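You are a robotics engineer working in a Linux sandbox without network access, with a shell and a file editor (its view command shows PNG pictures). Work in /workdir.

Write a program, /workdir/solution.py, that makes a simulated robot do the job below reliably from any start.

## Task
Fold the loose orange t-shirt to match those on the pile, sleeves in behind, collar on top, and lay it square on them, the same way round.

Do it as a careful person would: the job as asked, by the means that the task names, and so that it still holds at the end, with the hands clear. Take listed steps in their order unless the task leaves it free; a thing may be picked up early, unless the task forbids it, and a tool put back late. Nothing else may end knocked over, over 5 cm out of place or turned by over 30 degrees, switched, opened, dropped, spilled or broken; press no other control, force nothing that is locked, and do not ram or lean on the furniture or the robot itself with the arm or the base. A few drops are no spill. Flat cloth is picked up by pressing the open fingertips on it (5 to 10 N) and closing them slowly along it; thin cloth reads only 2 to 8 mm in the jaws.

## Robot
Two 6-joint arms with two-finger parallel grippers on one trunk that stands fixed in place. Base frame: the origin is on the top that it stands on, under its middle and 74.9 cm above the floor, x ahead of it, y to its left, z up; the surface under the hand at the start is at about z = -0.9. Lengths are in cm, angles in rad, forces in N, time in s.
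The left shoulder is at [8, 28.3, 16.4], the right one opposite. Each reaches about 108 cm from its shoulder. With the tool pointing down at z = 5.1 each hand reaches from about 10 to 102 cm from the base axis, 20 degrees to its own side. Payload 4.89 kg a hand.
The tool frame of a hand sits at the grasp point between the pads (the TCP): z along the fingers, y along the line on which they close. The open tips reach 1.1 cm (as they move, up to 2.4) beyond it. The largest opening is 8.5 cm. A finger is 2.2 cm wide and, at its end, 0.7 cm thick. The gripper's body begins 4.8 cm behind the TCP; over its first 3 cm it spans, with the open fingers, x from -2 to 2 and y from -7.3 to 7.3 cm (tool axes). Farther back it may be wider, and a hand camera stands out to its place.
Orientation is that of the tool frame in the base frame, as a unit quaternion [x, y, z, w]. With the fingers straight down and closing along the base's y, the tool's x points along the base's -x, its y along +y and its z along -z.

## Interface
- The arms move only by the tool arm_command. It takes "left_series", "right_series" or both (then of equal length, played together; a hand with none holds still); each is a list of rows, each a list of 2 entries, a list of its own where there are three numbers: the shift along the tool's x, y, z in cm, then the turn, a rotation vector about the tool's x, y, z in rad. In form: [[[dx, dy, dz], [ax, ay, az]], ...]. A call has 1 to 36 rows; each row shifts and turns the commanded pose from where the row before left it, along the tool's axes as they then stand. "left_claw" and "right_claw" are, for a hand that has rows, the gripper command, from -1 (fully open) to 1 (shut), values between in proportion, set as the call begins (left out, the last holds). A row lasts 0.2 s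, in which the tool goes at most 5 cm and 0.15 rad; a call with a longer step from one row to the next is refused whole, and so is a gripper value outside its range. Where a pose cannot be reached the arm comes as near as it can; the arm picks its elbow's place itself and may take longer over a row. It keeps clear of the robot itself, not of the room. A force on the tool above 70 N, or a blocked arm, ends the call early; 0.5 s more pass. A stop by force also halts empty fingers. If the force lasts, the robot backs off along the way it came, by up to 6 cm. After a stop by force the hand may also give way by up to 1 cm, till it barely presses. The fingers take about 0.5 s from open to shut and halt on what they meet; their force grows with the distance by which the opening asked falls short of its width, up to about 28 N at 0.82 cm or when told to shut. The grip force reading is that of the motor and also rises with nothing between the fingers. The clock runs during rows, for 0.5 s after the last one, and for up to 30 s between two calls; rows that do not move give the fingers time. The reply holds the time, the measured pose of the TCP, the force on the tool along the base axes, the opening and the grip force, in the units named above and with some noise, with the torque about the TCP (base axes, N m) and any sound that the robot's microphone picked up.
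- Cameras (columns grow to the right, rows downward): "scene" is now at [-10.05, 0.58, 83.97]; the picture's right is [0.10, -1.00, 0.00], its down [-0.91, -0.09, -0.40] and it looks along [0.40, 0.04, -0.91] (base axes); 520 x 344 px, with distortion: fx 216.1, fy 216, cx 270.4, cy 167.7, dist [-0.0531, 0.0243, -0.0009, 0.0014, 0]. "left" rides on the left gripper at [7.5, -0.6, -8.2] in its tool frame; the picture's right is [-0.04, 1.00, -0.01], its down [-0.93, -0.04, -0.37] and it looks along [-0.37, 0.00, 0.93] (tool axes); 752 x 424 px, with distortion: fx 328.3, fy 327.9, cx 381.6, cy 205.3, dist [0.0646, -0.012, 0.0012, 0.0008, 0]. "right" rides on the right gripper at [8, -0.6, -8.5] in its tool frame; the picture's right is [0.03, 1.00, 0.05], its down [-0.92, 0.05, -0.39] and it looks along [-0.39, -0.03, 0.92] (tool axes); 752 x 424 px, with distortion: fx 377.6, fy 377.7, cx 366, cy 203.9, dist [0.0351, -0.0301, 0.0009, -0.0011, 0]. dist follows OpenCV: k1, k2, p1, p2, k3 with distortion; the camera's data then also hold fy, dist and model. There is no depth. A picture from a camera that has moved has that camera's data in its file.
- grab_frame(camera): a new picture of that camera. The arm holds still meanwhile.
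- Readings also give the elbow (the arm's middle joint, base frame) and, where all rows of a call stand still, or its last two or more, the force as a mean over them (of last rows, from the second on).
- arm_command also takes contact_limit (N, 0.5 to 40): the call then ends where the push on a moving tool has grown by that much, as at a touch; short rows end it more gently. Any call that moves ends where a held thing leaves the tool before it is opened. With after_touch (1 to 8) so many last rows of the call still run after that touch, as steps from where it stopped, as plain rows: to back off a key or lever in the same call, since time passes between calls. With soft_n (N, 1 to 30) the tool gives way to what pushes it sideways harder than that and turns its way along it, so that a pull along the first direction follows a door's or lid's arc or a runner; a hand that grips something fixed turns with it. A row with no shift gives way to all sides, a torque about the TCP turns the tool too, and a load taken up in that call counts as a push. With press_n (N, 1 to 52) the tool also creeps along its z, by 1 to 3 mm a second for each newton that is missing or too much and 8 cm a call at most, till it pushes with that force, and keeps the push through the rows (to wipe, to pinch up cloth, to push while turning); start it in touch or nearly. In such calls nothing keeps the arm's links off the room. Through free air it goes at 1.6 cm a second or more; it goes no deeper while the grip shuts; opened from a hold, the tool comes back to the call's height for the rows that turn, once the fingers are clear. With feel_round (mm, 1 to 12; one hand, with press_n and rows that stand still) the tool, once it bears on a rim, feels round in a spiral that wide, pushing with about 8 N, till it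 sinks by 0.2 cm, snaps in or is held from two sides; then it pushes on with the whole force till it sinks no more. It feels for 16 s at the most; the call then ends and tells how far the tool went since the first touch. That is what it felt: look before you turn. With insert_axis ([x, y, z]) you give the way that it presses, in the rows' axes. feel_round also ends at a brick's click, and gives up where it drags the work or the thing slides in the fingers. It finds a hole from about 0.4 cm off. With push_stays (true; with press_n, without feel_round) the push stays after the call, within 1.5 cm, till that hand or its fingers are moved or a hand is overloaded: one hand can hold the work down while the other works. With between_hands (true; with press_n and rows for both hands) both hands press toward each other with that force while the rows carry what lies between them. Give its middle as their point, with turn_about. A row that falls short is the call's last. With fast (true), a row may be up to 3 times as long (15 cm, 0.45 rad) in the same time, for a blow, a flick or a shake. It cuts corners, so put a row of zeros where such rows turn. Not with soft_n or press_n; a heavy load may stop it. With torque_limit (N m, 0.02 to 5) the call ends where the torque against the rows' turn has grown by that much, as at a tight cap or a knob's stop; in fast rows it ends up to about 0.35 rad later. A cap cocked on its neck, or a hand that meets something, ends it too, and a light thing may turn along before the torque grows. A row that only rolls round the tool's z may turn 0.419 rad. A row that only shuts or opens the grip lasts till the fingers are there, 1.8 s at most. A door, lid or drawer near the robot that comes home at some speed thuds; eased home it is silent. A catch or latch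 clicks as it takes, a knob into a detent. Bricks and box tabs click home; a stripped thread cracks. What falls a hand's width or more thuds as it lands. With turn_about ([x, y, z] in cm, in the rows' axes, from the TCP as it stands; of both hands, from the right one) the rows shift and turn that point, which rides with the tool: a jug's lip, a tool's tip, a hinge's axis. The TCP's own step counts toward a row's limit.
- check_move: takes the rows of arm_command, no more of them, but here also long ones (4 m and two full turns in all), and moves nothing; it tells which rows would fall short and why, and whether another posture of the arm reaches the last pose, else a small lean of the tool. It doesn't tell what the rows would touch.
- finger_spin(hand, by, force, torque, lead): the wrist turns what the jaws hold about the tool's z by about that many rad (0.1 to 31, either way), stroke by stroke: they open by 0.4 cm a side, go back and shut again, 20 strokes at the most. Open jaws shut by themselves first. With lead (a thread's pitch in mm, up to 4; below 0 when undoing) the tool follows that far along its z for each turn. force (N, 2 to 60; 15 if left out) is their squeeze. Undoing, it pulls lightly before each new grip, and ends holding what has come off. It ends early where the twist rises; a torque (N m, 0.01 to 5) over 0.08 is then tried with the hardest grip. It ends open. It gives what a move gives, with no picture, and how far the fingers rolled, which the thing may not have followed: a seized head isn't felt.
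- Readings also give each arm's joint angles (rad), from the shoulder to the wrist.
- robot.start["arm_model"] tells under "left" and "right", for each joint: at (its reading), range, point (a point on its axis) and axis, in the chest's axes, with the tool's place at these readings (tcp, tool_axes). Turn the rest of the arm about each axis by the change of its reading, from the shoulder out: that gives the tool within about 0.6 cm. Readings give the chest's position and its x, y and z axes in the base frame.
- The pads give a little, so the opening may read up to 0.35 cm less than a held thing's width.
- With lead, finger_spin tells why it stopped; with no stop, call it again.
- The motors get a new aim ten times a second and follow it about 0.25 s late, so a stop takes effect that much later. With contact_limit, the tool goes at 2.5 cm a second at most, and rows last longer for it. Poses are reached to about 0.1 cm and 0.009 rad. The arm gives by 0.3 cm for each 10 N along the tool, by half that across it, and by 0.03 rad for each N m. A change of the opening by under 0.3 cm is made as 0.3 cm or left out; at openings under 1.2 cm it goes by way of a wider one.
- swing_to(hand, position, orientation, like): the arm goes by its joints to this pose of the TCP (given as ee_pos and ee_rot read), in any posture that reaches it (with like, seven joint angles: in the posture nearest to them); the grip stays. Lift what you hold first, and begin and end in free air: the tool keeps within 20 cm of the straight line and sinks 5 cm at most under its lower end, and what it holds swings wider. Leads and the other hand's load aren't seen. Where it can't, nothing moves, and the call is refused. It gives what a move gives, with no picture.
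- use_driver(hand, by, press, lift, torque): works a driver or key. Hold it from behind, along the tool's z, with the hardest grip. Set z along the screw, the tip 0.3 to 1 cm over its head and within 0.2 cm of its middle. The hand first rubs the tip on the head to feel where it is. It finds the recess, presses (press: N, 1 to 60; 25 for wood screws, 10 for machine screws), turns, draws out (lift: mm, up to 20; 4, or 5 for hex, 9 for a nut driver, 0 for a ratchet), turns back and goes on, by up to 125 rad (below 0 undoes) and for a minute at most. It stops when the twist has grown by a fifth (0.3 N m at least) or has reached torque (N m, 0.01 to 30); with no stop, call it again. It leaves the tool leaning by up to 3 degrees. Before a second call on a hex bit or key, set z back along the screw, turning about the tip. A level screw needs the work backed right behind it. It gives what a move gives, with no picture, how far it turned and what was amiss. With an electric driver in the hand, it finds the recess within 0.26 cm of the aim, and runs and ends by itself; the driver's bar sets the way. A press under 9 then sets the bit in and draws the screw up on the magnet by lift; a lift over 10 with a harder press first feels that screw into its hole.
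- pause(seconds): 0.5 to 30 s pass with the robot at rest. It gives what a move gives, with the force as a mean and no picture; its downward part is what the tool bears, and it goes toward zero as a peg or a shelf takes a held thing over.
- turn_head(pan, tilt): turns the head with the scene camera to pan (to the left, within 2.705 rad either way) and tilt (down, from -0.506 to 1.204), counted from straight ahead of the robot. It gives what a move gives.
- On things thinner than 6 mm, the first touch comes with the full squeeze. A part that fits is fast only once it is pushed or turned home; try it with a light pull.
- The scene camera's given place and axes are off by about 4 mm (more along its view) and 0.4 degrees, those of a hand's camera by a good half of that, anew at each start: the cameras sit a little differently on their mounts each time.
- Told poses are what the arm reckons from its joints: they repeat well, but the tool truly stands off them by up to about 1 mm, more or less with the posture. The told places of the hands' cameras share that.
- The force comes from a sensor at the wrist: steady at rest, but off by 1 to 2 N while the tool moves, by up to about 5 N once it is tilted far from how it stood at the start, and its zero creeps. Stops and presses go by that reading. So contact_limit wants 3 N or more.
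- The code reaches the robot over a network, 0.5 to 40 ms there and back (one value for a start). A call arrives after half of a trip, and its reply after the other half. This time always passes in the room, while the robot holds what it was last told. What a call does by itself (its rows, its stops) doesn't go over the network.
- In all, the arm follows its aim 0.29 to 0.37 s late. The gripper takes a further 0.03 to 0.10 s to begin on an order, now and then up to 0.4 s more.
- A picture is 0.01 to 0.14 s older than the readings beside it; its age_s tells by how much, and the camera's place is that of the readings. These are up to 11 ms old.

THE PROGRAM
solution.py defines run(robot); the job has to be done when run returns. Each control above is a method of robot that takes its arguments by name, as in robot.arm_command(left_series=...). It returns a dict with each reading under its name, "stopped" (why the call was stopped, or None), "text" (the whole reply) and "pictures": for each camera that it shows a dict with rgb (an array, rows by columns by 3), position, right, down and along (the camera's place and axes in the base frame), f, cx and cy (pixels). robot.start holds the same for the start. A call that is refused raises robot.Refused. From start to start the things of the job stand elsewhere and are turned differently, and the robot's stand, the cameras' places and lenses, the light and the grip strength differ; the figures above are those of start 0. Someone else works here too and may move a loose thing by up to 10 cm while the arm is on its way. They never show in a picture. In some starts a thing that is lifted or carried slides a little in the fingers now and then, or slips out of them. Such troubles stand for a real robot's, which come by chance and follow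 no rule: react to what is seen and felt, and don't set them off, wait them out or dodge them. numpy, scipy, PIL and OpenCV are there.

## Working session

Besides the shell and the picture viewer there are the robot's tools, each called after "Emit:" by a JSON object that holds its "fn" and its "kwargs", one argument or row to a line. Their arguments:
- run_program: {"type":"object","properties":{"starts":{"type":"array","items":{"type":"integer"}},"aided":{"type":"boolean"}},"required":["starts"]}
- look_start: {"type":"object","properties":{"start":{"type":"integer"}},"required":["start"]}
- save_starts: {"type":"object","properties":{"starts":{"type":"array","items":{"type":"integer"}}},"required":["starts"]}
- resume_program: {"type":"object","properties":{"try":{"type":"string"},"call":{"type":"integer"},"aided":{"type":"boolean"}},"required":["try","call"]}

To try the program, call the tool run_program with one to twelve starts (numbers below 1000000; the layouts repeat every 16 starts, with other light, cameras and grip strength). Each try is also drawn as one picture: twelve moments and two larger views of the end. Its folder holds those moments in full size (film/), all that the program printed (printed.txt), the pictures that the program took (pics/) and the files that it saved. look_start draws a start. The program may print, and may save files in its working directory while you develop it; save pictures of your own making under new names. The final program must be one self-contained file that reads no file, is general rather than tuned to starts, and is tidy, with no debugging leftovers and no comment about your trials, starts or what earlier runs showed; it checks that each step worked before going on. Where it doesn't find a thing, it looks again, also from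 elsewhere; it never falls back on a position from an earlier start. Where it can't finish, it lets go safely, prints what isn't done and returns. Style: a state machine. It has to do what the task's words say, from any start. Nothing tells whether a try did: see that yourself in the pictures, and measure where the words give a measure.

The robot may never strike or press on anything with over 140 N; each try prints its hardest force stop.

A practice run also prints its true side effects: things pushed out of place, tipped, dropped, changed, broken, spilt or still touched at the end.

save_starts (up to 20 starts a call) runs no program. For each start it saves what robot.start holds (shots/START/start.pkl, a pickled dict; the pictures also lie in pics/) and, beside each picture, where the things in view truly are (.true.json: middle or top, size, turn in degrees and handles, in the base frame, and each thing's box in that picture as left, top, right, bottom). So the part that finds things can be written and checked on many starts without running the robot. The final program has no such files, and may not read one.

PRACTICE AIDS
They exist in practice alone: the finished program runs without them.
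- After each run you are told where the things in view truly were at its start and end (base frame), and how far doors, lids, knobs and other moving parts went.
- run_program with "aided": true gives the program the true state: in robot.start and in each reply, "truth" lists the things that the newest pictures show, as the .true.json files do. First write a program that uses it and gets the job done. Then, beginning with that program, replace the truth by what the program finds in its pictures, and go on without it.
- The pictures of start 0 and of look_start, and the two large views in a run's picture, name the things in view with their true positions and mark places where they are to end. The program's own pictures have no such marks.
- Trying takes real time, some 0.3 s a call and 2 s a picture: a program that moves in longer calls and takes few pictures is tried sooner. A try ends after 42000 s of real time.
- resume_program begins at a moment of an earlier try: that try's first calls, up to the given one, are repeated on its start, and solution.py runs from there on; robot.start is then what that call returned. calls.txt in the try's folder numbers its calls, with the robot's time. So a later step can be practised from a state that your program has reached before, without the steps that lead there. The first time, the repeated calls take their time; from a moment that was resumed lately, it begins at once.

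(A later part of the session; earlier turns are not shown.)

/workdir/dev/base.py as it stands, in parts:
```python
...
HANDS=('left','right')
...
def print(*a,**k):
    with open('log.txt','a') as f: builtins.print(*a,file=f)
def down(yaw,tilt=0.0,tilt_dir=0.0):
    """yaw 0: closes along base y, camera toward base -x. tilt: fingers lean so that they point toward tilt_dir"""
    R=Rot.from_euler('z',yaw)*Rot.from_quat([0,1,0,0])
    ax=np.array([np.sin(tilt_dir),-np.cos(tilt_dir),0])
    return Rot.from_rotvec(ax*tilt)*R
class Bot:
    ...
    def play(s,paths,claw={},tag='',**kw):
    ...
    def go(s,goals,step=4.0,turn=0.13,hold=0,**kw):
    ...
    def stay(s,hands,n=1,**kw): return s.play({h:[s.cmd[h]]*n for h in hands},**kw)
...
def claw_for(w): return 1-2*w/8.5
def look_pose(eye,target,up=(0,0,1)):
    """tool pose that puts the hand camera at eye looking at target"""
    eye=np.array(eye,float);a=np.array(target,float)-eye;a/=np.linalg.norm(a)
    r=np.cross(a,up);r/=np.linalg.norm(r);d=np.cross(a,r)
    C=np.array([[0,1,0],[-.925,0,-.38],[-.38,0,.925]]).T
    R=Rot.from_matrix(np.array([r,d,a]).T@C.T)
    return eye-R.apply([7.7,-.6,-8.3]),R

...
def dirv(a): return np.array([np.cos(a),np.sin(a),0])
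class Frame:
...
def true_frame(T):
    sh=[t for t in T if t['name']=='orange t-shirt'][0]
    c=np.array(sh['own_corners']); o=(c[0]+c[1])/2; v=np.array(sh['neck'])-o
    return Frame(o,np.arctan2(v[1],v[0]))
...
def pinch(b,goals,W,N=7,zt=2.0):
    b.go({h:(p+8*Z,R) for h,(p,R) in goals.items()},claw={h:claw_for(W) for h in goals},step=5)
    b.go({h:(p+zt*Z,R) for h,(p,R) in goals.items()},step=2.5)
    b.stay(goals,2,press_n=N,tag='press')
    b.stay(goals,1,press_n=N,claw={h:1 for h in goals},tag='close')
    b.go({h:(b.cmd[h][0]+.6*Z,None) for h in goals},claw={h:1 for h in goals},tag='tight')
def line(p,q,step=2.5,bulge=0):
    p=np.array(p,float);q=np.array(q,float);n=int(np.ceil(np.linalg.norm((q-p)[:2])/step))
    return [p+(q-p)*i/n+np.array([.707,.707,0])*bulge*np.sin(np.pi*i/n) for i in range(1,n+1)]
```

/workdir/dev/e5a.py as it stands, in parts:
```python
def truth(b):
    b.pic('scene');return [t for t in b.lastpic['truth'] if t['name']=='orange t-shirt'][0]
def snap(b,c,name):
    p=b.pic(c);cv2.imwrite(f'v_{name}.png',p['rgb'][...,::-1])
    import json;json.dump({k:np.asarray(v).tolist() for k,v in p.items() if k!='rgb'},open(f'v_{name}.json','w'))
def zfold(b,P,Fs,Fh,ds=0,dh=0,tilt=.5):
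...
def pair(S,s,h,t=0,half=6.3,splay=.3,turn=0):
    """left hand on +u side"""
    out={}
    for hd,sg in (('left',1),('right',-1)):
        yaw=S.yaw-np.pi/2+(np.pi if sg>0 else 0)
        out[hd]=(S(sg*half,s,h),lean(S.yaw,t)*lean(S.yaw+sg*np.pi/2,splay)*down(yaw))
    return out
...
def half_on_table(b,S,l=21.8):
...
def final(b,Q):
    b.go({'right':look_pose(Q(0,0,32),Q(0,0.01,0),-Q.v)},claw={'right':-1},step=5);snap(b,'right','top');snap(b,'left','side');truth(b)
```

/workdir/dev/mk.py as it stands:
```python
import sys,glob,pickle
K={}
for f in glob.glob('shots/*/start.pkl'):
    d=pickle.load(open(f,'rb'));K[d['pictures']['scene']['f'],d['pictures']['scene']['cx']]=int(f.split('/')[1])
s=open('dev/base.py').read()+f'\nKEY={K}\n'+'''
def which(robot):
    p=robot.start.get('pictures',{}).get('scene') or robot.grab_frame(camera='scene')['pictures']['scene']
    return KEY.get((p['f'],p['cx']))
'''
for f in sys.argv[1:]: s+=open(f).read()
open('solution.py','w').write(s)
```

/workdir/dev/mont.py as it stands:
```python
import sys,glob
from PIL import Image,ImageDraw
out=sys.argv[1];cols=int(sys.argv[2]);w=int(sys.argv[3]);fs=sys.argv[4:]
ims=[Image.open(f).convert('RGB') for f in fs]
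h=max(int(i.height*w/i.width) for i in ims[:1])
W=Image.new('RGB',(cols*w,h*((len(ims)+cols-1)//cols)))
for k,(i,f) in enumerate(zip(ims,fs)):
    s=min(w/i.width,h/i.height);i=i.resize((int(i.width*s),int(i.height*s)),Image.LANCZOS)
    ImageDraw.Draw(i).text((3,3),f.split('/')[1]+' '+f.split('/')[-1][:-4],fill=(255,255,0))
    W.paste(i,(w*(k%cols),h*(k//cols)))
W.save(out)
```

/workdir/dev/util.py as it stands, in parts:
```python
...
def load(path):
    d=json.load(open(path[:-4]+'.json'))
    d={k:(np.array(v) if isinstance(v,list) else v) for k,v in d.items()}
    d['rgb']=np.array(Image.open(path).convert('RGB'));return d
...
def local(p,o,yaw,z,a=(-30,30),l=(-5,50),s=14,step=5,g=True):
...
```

View /workdir/pics/m.png

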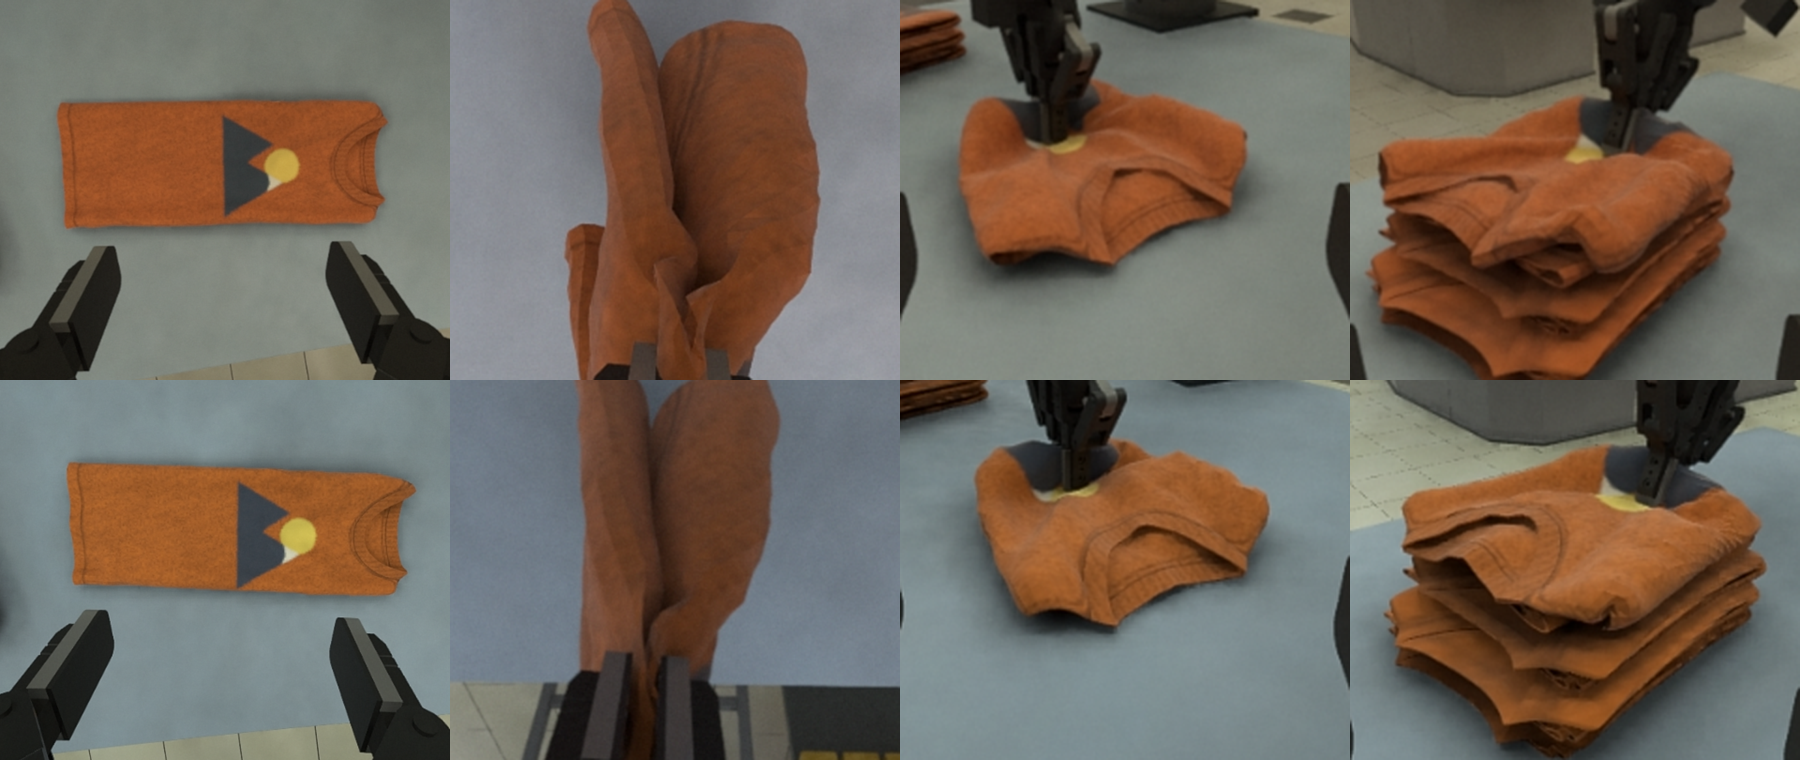

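```bash
cd /workdir; cat > dev/e6a.py <<'E'
def playL(b,L,**kw): return b.play({h:[x[h] for x in L] for h in L[0]},**kw)
def tip(p,R): return (np.array(p)-2.4*R.apply([0,0,1]),R)
def route_down(b,P,F=8.7,W2=4,lift=.75,loss=1.0,tilt2=0,W3=5,sl=(23.2,32.3)):
    z0=P.o[2];R=down(P.yaw);X=57
    pinch(b,{'left':(P(-F,40.2),R),'right':(P(-F,2.0),R)},6)
    b.go({'left':(P(0,40.3,38),R),'right':(P(0,1.9,38),R)},step=4)
    def bar(c,yaw,t=0): 
        R=down(yaw,t,np.pi)
        return {'left':(c+19.2*dirv(yaw),R),'right':(c-19.2*dirv(yaw),R)}
    def lay(L): playL(b,[bar(np.array([X+s,0,z0+h]),np.pi/2,t) for s,h,t in L])
    c0=P(0,21.1,38);c1=np.array([X-36,0,z0+37]);n=10
    playL(b,[bar(c0+(c1-c0)*i/n,P.yaw+(np.pi/2-P.yaw)*i/n) for i in range(1,n+1)])
    e=(-.5,3,.5)
    lay(line((-36,37,0),e,3))
    b.stay(HANDS,1,claw={h:claw_for(2.5) for h in HANDS})
    lay(line(e,(e[0]+4,e[1]+2,e[2]),1.5)+line((e[0]+4,e[1]+2,e[2]),(e[0]+4,15,0),2.5))
    t=truth(b);S=Frame([t['neck'][0],t['neck'][1]-43.1,z0],np.pi/2)
    R=down(np.pi/2)
    G={'left':sl,'right':(15.0,2.0)}
    pinch(b,{h:(S(-a,l),R) for h,(a,l) in G.items()},W2);snap(b,'left','p2l');snap(b,'right','p2r')
    L=[];n=16
    for i in range(1,n+1):
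        th=np.pi*i/n;f=i/n
        L.append({h:(S(-F-(a-F)*np.cos(th)-loss*f,l,2.9+.5*f+lift*max(a-F-3,0)*np.sin(th)),down(np.pi/2,tilt2*f,np.pi)) for h,(a,l) in G.items()})
    playL(b,L);snap(b,'right','f2r')
    b.stay(HANDS,1,claw={h:claw_for(2.5) for h in HANDS})
    b.go({h:(b.cmd[h][0]+[3,0,2],None) for h in HANDS},step=1.5)
    b.go({h:(b.cmd[h][0]+[0,0,10],R) for h in HANDS})
    b.go({'left':look_pose(S(0,22,42),S(0.01,22,0),(-1,0,0)),'right':([40,-35,20],down(0))},claw={h:-1 for h in HANDS},step=5)
    snap(b,'left','strip');t=truth(b);S=Frame([t['neck'][0],t['neck'][1]-43.1,z0],np.pi/2)
    b.go({'left':(S(10,15,20),down(-1.5)),'right':(S(-10,-10,20),down(0))},step=5)
    pr=lambda s,h,t=0:pair(S,s,h,t,half=6,splay=.25)
    pinch(b,pr(2.0,.3),W3)
    n=22;L=[]
    for i in range(1,n+1):
        th=np.pi*i/n;f=i/n
        L.append(pr(21-19*np.cos(th),3.2+1.3*f+13*np.sin(th),.5*-f))
    playL(b,L)
    b.stay(HANDS,1,claw={h:claw_for(3) for h in HANDS})
    playL(b,[pr(*x) for x in line((40,4.5,-.5),(44,6,-.5),1.5)+line((44,6,-.5),(44,16,0))])
    b.go({'left':(S(10,55,25),down(-1.5))},step=5)
    b.go({'left':(S(10,57,25),down(0)),'right':look_pose(S(0,33,32),S(0.01,33,0),(-1,0,0))},claw={h:-1 for h in HANDS},step=5)
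    snap(b,'right','half');t=truth(b)
    return Frame([t['neck'][0],t['neck'][1]-9.8,z0],np.pi/2)
def transfer(b,K,Q,flip,tilt=0,depth=6.7,edge=-11.5):
    H='right'
    b.go({'left':look_pose(K.o+[22,32,22],K.o+[0,0,12])},step=5)
    pinch(b,{H:(K(0,edge+depth-4.2,.5),down(0))},8.4,9);snap(b,'left','pinch')
    b.go({H:(K(0,6,26),down(0))},step=2.5);snap(b,'left','hang')
    yaw=Q.yaw+(np.pi/2 if flip else -np.pi/2);Lh=22.2-depth
    b.go({'left':([50,25,30],down(0))},step=5)
    b.go({H:tip(Q(0,11.5,Lh+3),down(yaw))},hold=3)
    b.go({'left':look_pose([52,-2,22],Q(0,0,8))},step=5);snap(b,'left','hang3')
    e=(-10.8+depth,2.2,tilt)
    P=lambda s,h,t:tip(Q(0,s,h),down(yaw,t,Q.yaw))
    b.play({H:[P(*x) for x in line((11.5,Lh+3,0),(10.8,Lh+.5,0),1.5)+line((10.8,Lh+.5,0),e,2,bulge=1.2)]});snap(b,'left','laid')
    b.stay([H],1,claw={H:claw_for(4 if tilt else 7)})
    m=(e[0]-6,3.5,tilt/3) if tilt else (e[0]-4,4.5,0)
    b.play({H:[P(*x) for x in line(e,m,1.2)+line(m,(m[0]-1,15,0))]})
    final(b,Q)
E
cat > dev/e6.py <<'E'
def run(robot):
    b=Bot(robot); k=which(robot); print('start',k); i=(k-5)//16
    P=true_frame(robot.start['truth'])
    Q=Frame([54.3,-42.8,4.9],np.radians(19.5))
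    if i<6: K=route_down(b,P,**[{},dict(tilt2=.6),dict(W2=5.5,tilt2=.6,W3=6.5),dict(W2=3,tilt2=.6,W3=4),dict(tilt2=.6,lift=.5),dict(tilt2=.6,sl=(21.5,34))][i])
    else:
        S=zfold(b,P,8.0,8.4,.7,0) if i%2 else zfold(b,P,8.7,8.0,-.2,.4)
        K=half_on_table(b,S)
    transfer(b,K,Q,i<6,tilt=[0,.6,.6,0][i%4])
E
python3 dev/mk.py dev/e5a.py dev/e6a.py dev/e6.py
```

```text
(no output)
```

Emit:
{"fn": "run_program", "kwargs": {
  "starts": [5,21,37,53,69,85,101,117,133,149],
  "aided": true
}}

```text
start 5: the program crashed; ended at 64 s after 35 calls; force stops 0; side effects: none; picture: runs/010_start5/film.png
truly, at the start (base frame, cm): orange t-shirt middle [42.0, 7.7, -0.5], its own corners (two of the hem, then the upper outer ends) [[14.4, 14.8, -0.6], [26.4, -16.2, -0.5], [61.7, -11.7, -0.4], [43.5, 35.3, -0.5]], the middle of its top edge [60.9, 15.0, -0.6], 100% lying open; folded orange t-shirt middle [54.4, -43.0, 4.2]; folded orange t-shirt middle [54.3, -42.4, 2.2]; folded orange t-shirt middle [53.9, -43.2, 0.2]
truly, at the end (base frame, cm): orange t-shirt middle [48.4, 7.9, 0.5], its own corners (two of the hem, then the upper outer ends) [[51.0, 18.2, 0.1], [48.0, 18.4, -0.4], [53.9, 10.3, 1.4], [41.6, 11.0, 0.9]], the middle of its top edge [47.7, 19.4, -0.6], 25% lying open
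Traceback (most recent call last):
  File "solution.py", line 214, in run
    if i<6: K=route_down(b,P,**[{},dict(tilt2=.6),dict(W2=5.5,tilt2=.6,W3=6.5),dict(W2=3,tilt2=.6,W3=4),dict(tilt2=.6,lift=.5),dict(tilt2=.6,sl=(21.5,34))][i])
              ~~~~~~~~~~^^^^^^^^^^^^^^^^^^^^^^^^^^^^^^^^^^^^^^^^^^^^^^^^^^^^^^^^^^^^^^^^^^^^^^^^^^^^^^^^^^^^^^^^^^^^^^^^^^^^^^^^^^^^^^^^^^^^^^^^^^^^^^^^^^^^^^^
  File "solution.py", line 189, in route_down
    playL(b,[pr(*x) for x in line((40,4.5,-.5),(44,6,-.5),1.5)+line((44,6,-.5),(44,16,0))])
    ~~~~~^^^^^^^^^^^^^^^^^^^^^^^^^^^^^^^^^^^^^^^^^^^^^^^^^^^^^^^^^^^^^^^^^^^^^^^^^^^^^^^^^^
  File "solution.py", line 150, in playL
    def playL(b,L,**kw): return b.play({h:[x[h] for x in L] for h in L[0]},**kw)
                                ~~~~~~^^^^^^^^^^^^^^^^^^^^^^^^^^^^^^^^^^^^^^^^^^
  File "solution.py", line 32, in play
    s.last=s.r.arm_command(**a)
           ~~~~~~~~~~~~~~~^^^^^
Refused: row 1 steps farther than a row can; nothing moved

start 21: the program crashed; ended at 67 s after 35 calls; force stops 0; side effects: none; picture: runs/010_start21/film.png
truly, at the start (base frame, cm): orange t-shirt middle [42.0, 7.7, -0.5], its own corners (two of the hem, then the upper outer ends) [[14.4, 14.8, -0.6], [26.4, -16.2, -0.5], [61.7, -11.7, -0.4], [43.5, 35.3, -0.5]], the middle of its top edge [60.9, 15.0, -0.6], 100% lying open; folded orange t-shirt middle [54.4, -43.0, 4.2]; folded orange t-shirt middle [54.3, -42.4, 2.2]; folded orange t-shirt middle [53.9, -43.2, 0.2]
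truly, at the end (base frame, cm): orange t-shirt middle [48.2, 8.2, 0.5], its own corners (two of the hem, then the upper outer ends) [[49.8, 18.6, -0.3], [46.1, 17.8, -0.2], [54.0, 11.1, 0.8], [41.3, 11.5, 0.2]], the middle of its top edge [48.8, 19.6, -0.6], 26% lying open
Traceback (most recent call last):
  File "solution.py", line 214, in run
    if i<6: K=route_down(b,P,**[{},dict(tilt2=.6),dict(W2=5.5,tilt2=.6,W3=6.5),dict(W2=3,tilt2=.6,W3=4),dict(tilt2=.6,lift=.5),dict(tilt2=.6,sl=(21.5,34))][i])
              ~~~~~~~~~~^^^^^^^^^^^^^^^^^^^^^^^^^^^^^^^^^^^^^^^^^^^^^^^^^^^^^^^^^^^^^^^^^^^^^^^^^^^^^^^^^^^^^^^^^^^^^^^^^^^^^^^^^^^^^^^^^^^^^^^^^^^^^^^^^^^^^^^
  File "solution.py", line 189, in route_down
    playL(b,[pr(*x) for x in line((40,4.5,-.5),(44,6,-.5),1.5)+line((44,6,-.5),(44,16,0))])
    ~~~~~^^^^^^^^^^^^^^^^^^^^^^^^^^^^^^^^^^^^^^^^^^^^^^^^^^^^^^^^^^^^^^^^^^^^^^^^^^^^^^^^^^
  File "solution.py", line 150, in playL
    def playL(b,L,**kw): return b.play({h:[x[h] for x in L] for h in L[0]},**kw)
                                ~~~~~~^^^^^^^^^^^^^^^^^^^^^^^^^^^^^^^^^^^^^^^^^^
  File "solution.py", line 32, in play
    s.last=s.r.arm_command(**a)
           ~~~~~~~~~~~~~~~^^^^^
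Refused: row 1 steps farther than a row can; nothing moved

start 37: the program crashed; ended at 64 s after 35 calls; force stops 0; side effects: none; picture: runs/010_start37/film.png
truly, at the start (base frame, cm): orange t-shirt middle [42.0, 7.7, -0.5], its own corners (two of the hem, then the upper outer ends) [[14.4, 14.8, -0.6], [26.4, -16.2, -0.5], [61.7, -11.7, -0.4], [43.5, 35.3, -0.5]], the middle of its top edge [60.9, 15.0, -0.6], 100% lying open; folded orange t-shirt middle [54.4, -43.0, 4.2]; folded orange t-shirt middle [54.3, -42.4, 2.2]; folded orange t-shirt middle [54.0, -43.2, 0.2]
truly, at the end (base frame, cm): orange t-shirt middle [47.8, 8.3, 0.6], its own corners (two of the hem, then the upper outer ends) [[47.7, 15.4, 1.7], [47.9, 19.9, -0.6], [53.8, 9.9, 1.3], [41.1, 10.5, 0.9]], the middle of its top edge [47.2, 18.8, -0.6], 23% lying open
Traceback (most recent call last):
  File "solution.py", line 214, in run
    if i<6: K=route_down(b,P,**[{},dict(tilt2=.6),dict(W2=5.5,tilt2=.6,W3=6.5),dict(W2=3,tilt2=.6,W3=4),dict(tilt2=.6,lift=.5),dict(tilt2=.6,sl=(21.5,34))][i])
              ~~~~~~~~~~^^^^^^^^^^^^^^^^^^^^^^^^^^^^^^^^^^^^^^^^^^^^^^^^^^^^^^^^^^^^^^^^^^^^^^^^^^^^^^^^^^^^^^^^^^^^^^^^^^^^^^^^^^^^^^^^^^^^^^^^^^^^^^^^^^^^^^^
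  File "solution.py", line 189, in route_down
    playL(b,[pr(*x) for x in line((40,4.5,-.5),(44,6,-.5),1.5)+line((44,6,-.5),(44,16,0))])
    ~~~~~^^^^^^^^^^^^^^^^^^^^^^^^^^^^^^^^^^^^^^^^^^^^^^^^^^^^^^^^^^^^^^^^^^^^^^^^^^^^^^^^^^
  File "solution.py", line 150, in playL
    def playL(b,L,**kw): return b.play({h:[x[h] for x in L] for h in L[0]},**kw)
                                ~~~~~~^^^^^^^^^^^^^^^^^^^^^^^^^^^^^^^^^^^^^^^^^^
  File "solution.py", line 32, in play
    s.last=s.r.arm_command(**a)
           ~~~~~~~~~~~~~~~^^^^^
Refused: row 1 steps farther than a row can; nothing moved

start 53: the program crashed; ended at 62 s after 35 calls; force stops 0; side effects: none; picture: runs/010_start53/film.png
truly, at the start (base frame, cm): orange t-shirt middle [42.0, 7.7, -0.5], its own corners (two of the hem, then the upper outer ends) [[14.4, 14.8, -0.6], [26.4, -16.2, -0.5], [61.7, -11.7, -0.4], [43.5, 35.3, -0.5]], the middle of its top edge [60.9, 15.0, -0.6], 100% lying open; folded orange t-shirt middle [54.4, -43.0, 4.2]; folded orange t-shirt middle [54.3, -42.4, 2.2]; folded orange t-shirt middle [53.9, -43.2, 0.2]
truly, at the end (base frame, cm): orange t-shirt middle [48.0, 8.1, 0.7], its own corners (two of the hem, then the upper outer ends) [[48.1, 15.2, 3.6], [46.8, 17.7, 1.3], [53.3, 10.9, 0.6], [42.0, 11.0, 0.9]], the middle of its top edge [48.3, 19.9, -0.6], 26% lying open
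Traceback (most recent call last):
  File "solution.py", line 214, in run
    if i<6: K=route_down(b,P,**[{},dict(tilt2=.6),dict(W2=5.5,tilt2=.6,W3=6.5),dict(W2=3,tilt2=.6,W3=4),dict(tilt2=.6,lift=.5),dict(tilt2=.6,sl=(21.5,34))][i])
              ~~~~~~~~~~^^^^^^^^^^^^^^^^^^^^^^^^^^^^^^^^^^^^^^^^^^^^^^^^^^^^^^^^^^^^^^^^^^^^^^^^^^^^^^^^^^^^^^^^^^^^^^^^^^^^^^^^^^^^^^^^^^^^^^^^^^^^^^^^^^^^^^^
  File "solution.py", line 189, in route_down
    playL(b,[pr(*x) for x in line((40,4.5,-.5),(44,6,-.5),1.5)+line((44,6,-.5),(44,16,0))])
    ~~~~~^^^^^^^^^^^^^^^^^^^^^^^^^^^^^^^^^^^^^^^^^^^^^^^^^^^^^^^^^^^^^^^^^^^^^^^^^^^^^^^^^^
  File "solution.py", line 150, in playL
    def playL(b,L,**kw): return b.play({h:[x[h] for x in L] for h in L[0]},**kw)
                                ~~~~~~^^^^^^^^^^^^^^^^^^^^^^^^^^^^^^^^^^^^^^^^^^
  File "solution.py", line 32, in play
    s.last=s.r.arm_command(**a)
           ~~~~~~~~~~~~~~~^^^^^
Refused: row 1 steps farther than a row can; nothing moved

start 69: the program crashed; ended at 70 s after 35 calls; force stops 0; side effects: none; picture: runs/010_start69/film.png
truly, at the start (base frame, cm): orange t-shirt middle [42.0, 7.7, -0.5], its own corners (two of the hem, then the upper outer ends) [[14.4, 14.8, -0.6], [26.4, -16.2, -0.5], [61.7, -11.7, -0.4], [43.5, 35.3, -0.5]], the middle of its top edge [60.9, 15.0, -0.6], 100% lying open; folded orange t-shirt middle [54.4, -43.0, 4.2]; folded orange t-shirt middle [54.3, -42.4, 2.2]; folded orange t-shirt middle [53.9, -43.2, 0.2]
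truly, at the end (base frame, cm): orange t-shirt middle [48.2, 8.5, 0.6], its own corners (two of the hem, then the upper outer ends) [[48.9, 19.0, 0.2], [45.3, 19.9, -0.2], [53.7, 10.0, 1.6], [40.9, 11.1, 0.3]], the middle of its top edge [48.7, 19.3, -0.6], 24% lying open
Traceback (most recent call last):
  File "solution.py", line 214, in run
    if i<6: K=route_down(b,P,**[{},dict(tilt2=.6),dict(W2=5.5,tilt2=.6,W3=6.5),dict(W2=3,tilt2=.6,W3=4),dict(tilt2=.6,lift=.5),dict(tilt2=.6,sl=(21.5,34))][i])
              ~~~~~~~~~~^^^^^^^^^^^^^^^^^^^^^^^^^^^^^^^^^^^^^^^^^^^^^^^^^^^^^^^^^^^^^^^^^^^^^^^^^^^^^^^^^^^^^^^^^^^^^^^^^^^^^^^^^^^^^^^^^^^^^^^^^^^^^^^^^^^^^^^
  File "solution.py", line 189, in route_down
    playL(b,[pr(*x) for x in line((40,4.5,-.5),(44,6,-.5),1.5)+line((44,6,-.5),(44,16,0))])
    ~~~~~^^^^^^^^^^^^^^^^^^^^^^^^^^^^^^^^^^^^^^^^^^^^^^^^^^^^^^^^^^^^^^^^^^^^^^^^^^^^^^^^^^
  File "solution.py", line 150, in playL
    def playL(b,L,**kw): return b.play({h:[x[h] for x in L] for h in L[0]},**kw)
                                ~~~~~~^^^^^^^^^^^^^^^^^^^^^^^^^^^^^^^^^^^^^^^^^^
  File "solution.py", line 32, in play
    s.last=s.r.arm_command(**a)
           ~~~~~~~~~~~~~~~^^^^^
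Refused: row 1 steps farther than a row can; nothing moved

start 85: the program crashed; ended at 68 s after 35 calls; force stops 0; side effects: none; picture: runs/010_start85/film.png
truly, at the start (base frame, cm): orange t-shirt middle [42.0, 7.7, -0.5], its own corners (two of the hem, then the upper outer ends) [[14.4, 14.8, -0.6], [26.4, -16.2, -0.5], [61.7, -11.7, -0.4], [43.5, 35.3, -0.5]], the middle of its top edge [60.9, 15.0, -0.6], 100% lying open; folded orange t-shirt middle [54.4, -43.0, 4.2]; folded orange t-shirt middle [54.3, -42.4, 2.2]; folded orange t-shirt middle [53.9, -43.2, 0.2]
truly, at the end (base frame, cm): orange t-shirt middle [48.1, 8.2, 0.5], its own corners (two of the hem, then the upper outer ends) [[49.5, 19.1, -0.3], [46.1, 19.1, -0.3], [54.0, 10.2, 0.8], [40.7, 10.7, 0.5]], the middle of its top edge [48.5, 19.3, -0.6], 25% lying open
Traceback (most recent call last):
  File "solution.py", line 214, in run
    if i<6: K=route_down(b,P,**[{},dict(tilt2=.6),dict(W2=5.5,tilt2=.6,W3=6.5),dict(W2=3,tilt2=.6,W3=4),dict(tilt2=.6,lift=.5),dict(tilt2=.6,sl=(21.5,34))][i])
              ~~~~~~~~~~^^^^^^^^^^^^^^^^^^^^^^^^^^^^^^^^^^^^^^^^^^^^^^^^^^^^^^^^^^^^^^^^^^^^^^^^^^^^^^^^^^^^^^^^^^^^^^^^^^^^^^^^^^^^^^^^^^^^^^^^^^^^^^^^^^^^^^^
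  File "solution.py", line 189, in route_down
    playL(b,[pr(*x) for x in line((40,4.5,-.5),(44,6,-.5),1.5)+line((44,6,-.5),(44,16,0))])
    ~~~~~^^^^^^^^^^^^^^^^^^^^^^^^^^^^^^^^^^^^^^^^^^^^^^^^^^^^^^^^^^^^^^^^^^^^^^^^^^^^^^^^^^
  File "solution.py", line 150, in playL
    def playL(b,L,**kw): return b.play({h:[x[h] for x in L] for h in L[0]},**kw)
                                ~~~~~~^^^^^^^^^^^^^^^^^^^^^^^^^^^^^^^^^^^^^^^^^^
  File "solution.py", line 32, in play
    s.last=s.r.arm_command(**a)
           ~~~~~~~~~~~~~~~^^^^^
Refused: row 1 steps farther than a row can; nothing moved

start 101: the program ran to its end; ended at 95 s after 49 calls; force stops 0; side effects: none; picture: runs/010_start101/film.png
truly, at the start (base frame, cm): orange t-shirt middle [42.0, 7.7, -0.5], its own corners (two of the hem, then the upper outer ends) [[14.4, 14.8, -0.6], [26.4, -16.2, -0.5], [61.7, -11.7, -0.4], [43.5, 35.3, -0.5]], the middle of its top edge [60.9, 15.0, -0.6], 100% lying open; folded orange t-shirt middle [54.4, -43.0, 4.2]; folded orange t-shirt middle [54.3, -42.4, 2.2]; folded orange t-shirt middle [53.9, -43.2, 0.2]
truly, at the end (base frame, cm): orange t-shirt middle [56.4, -42.5, 6.7], its own corners (two of the hem, then the upper outer ends) [[65.0, -37.9, 5.9], [68.7, -42.2, 6.3], [61.2, -36.5, 7.1], [60.7, -43.1, 6.8]], the middle of its top edge [65.4, -39.0, 7.8], 23% lying open; folded orange t-shirt middle [54.4, -43.0, 4.1]; folded orange t-shirt middle [54.3, -42.4, 2.1]; folded orange t-shirt middle [53.9, -43.2, 0.2]

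start 117: the program ran to its end; ended at 89 s after 49 calls; force stops 0; side effects: none; picture: runs/010_start117/film.png
truly, at the start (base frame, cm): orange t-shirt middle [42.0, 7.7, -0.5], its own corners (two of the hem, then the upper outer ends) [[14.4, 14.8, -0.6], [26.4, -16.2, -0.5], [61.7, -11.7, -0.4], [43.5, 35.3, -0.5]], the middle of its top edge [60.9, 15.0, -0.6], 100% lying open; folded orange t-shirt middle [54.4, -43.0, 4.2]; folded orange t-shirt middle [54.3, -42.4, 2.2]; folded orange t-shirt middle [53.9, -43.2, 0.2]
truly, at the end (base frame, cm): orange t-shirt middle [55.4, -42.7, 6.6], its own corners (two of the hem, then the upper outer ends) [[62.5, -38.1, 8.2], [63.0, -41.6, 6.0], [59.1, -36.0, 7.4], [60.8, -44.1, 7.0]], the middle of its top edge [65.8, -39.9, 6.1], 24% lying open; folded orange t-shirt middle [54.4, -43.0, 4.1]; folded orange t-shirt middle [54.3, -42.4, 2.1]; folded orange t-shirt middle [53.9, -43.2, 0.2]

start 133: the program ran to its end; ended at 92 s after 49 calls; force stops 0; side effects: none; picture: runs/010_start133/film.png
truly, at the start (base frame, cm): orange t-shirt middle [42.0, 7.7, -0.5], its own corners (two of the hem, then the upper outer ends) [[14.4, 14.8, -0.6], [26.4, -16.2, -0.5], [61.7, -11.7, -0.4], [43.5, 35.3, -0.5]], the middle of its top edge [60.9, 15.0, -0.6], 100% lying open; folded orange t-shirt middle [54.4, -43.0, 4.2]; folded orange t-shirt middle [54.3, -42.4, 2.2]; folded orange t-shirt middle [53.9, -43.2, 0.2]
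truly, at the end (base frame, cm): orange t-shirt middle [55.8, -42.9, 6.8], its own corners (two of the hem, then the upper outer ends) [[63.7, -41.3, 5.9], [63.1, -42.9, 5.9], [59.0, -36.1, 7.7], [59.5, -44.0, 7.2]], the middle of its top edge [66.4, -40.8, 5.0], 23% lying open; folded orange t-shirt middle [54.4, -43.0, 4.1]; folded orange t-shirt middle [54.3, -42.4, 2.1]; folded orange t-shirt middle [53.9, -43.2, 0.2]

start 149: the program ran to its end; ended at 99 s after 49 calls; force stops 0; side effects: none; picture: runs/010_start149/film.png
truly, at the start (base frame, cm): orange t-shirt middle [42.0, 7.7, -0.5], its own corners (two of the hem, then the upper outer ends) [[14.4, 14.8, -0.6], [26.4, -16.2, -0.5], [61.7, -11.7, -0.4], [43.5, 35.3, -0.5]], the middle of its top edge [60.9, 15.0, -0.6], 100% lying open; folded orange t-shirt middle [54.4, -43.0, 4.2]; folded orange t-shirt middle [54.3, -42.4, 2.2]; folded orange t-shirt middle [53.9, -43.2, 0.2]
truly, at the end (base frame, cm): orange t-shirt middle [54.4, -42.1, 6.8], its own corners (two of the hem, then the upper outer ends) [[61.2, -37.8, 5.8], [64.1, -42.2, 5.5], [56.5, -34.7, 7.3], [61.7, -43.7, 6.4]], the middle of its top edge [65.8, -39.9, 5.2], 25% lying open; folded orange t-shirt middle [54.3, -43.0, 4.1]; folded orange t-shirt middle [54.2, -42.4, 2.1]; folded orange t-shirt middle [53.9, -43.2, 0.2]
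```

```bash
cd /workdir; grep -B1 -E "SHORT|stopped" runs/010_start{5,101,117}/log.txt | cut -c9-200 | head -30; cat > dev/cmp.py <<'E'
import sys,os;sys.path.insert(0,'dev')
from util import *
run=sys.argv[1];rows=[]
for s in sys.argv[2:]:
    d=f'runs/{run}_start{s}/v_';r=[]
    def add(n,f,w):
        r.append(f(load(d+n+'.png')) if os.path.exists(d+n+'.png') else np.zeros((270,w,3),'u1'))
    add('strip',lambda p:local(p,(47,0),0,.2,a=(-25,25),l=(-15,15),s=9),450)
    add('half',lambda p:local(p,(46,4),0,1.2,a=(-20,20),l=(-15,15),s=9),360)
    add('top',lambda p:local(p,(54.3,-42.8),np.radians(19.5),7,a=(-15,15),l=(-15,15),s=9),270)
    cv2.rectangle(r[-1],(135-80,135-96),(135+80,135+96),(0,255,0),1)
    add('hang3',lambda p:p['rgb'][20:290,240:510],270)
    add('side',lambda p:cv2.resize(p['rgb'][160:295,270:480],None,fx=2,fy=2),420)
    r=np.hstack([x[:270] for x in r])[:,:1770];cv2.putText(r,s,(20,30),0,.8,(255,255,255),2);rows.append(r)
Image.fromarray(np.vstack(rows)).save('pics/m.png')
E
python3 dev/cmp.py 010 101 117 133 149; F=""; for s in 5 21 37 53 69 85; do F="$F runs/010_start$s/v_strip.png"; done; python3 dev/mont.py pics/m2.png 3 560 $F
```

```text
_start5/log.txt-[517s t=63.2]   | l [54.14, 11.27, 13.26] e11.7 F[0.2, -0.2, -0.1] w0.65 g7.0 | r [42.04, 11.8, 13.06] e11.2 F[-1.0, -0.6, 0.4] w0.44 g25.3
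_start5/log.txt:SHORT , tilt: [0.073, 1.072] [0.162, 0.319, 0.0, 1.772, 1.88, 1.183, -3.06] [0.923, 0.548, 0.0, 1.45, 1.861, 1.981, 0.902]

_start101/log.txt-[702s t=84.2]   | l [51.63, -4.76, 18.11] e7.1 F[-3.2, -1.9, -2.1] w8.48 g0.0 | r [64.96, -38.99, 24.93] e0.9 F[0.1, 0.2, -0.5] w0.59 g11.7
_start101/log.txt:SHORT , tilt: [0.278, 1.08] [0.187, 0.571, 0.0, 2.028, 2.78, 0.099, 1.538] [-0.178, 0.222, 0.0, 1.574, 1.792, 1.571, 1.056]

_start117/log.txt-[678s t=79.0]   | l [51.52, -4.8, 18.15] e7.1 F[1.5, -0.4, 0.6] w8.53 g0.1 | r [65.09, -38.85, 25.46] e0.4 F[0.2, 0.3, -0.6] w0.92 g27.0
_start117/log.txt:SHORT , tilt: [0.227, 1.068] [0.188, 0.562, 0.0, 2.028, 2.758, 0.106, 1.515] [-0.175, 0.222, 0.0, 1.559, 1.778, 1.574, 1.056]
```

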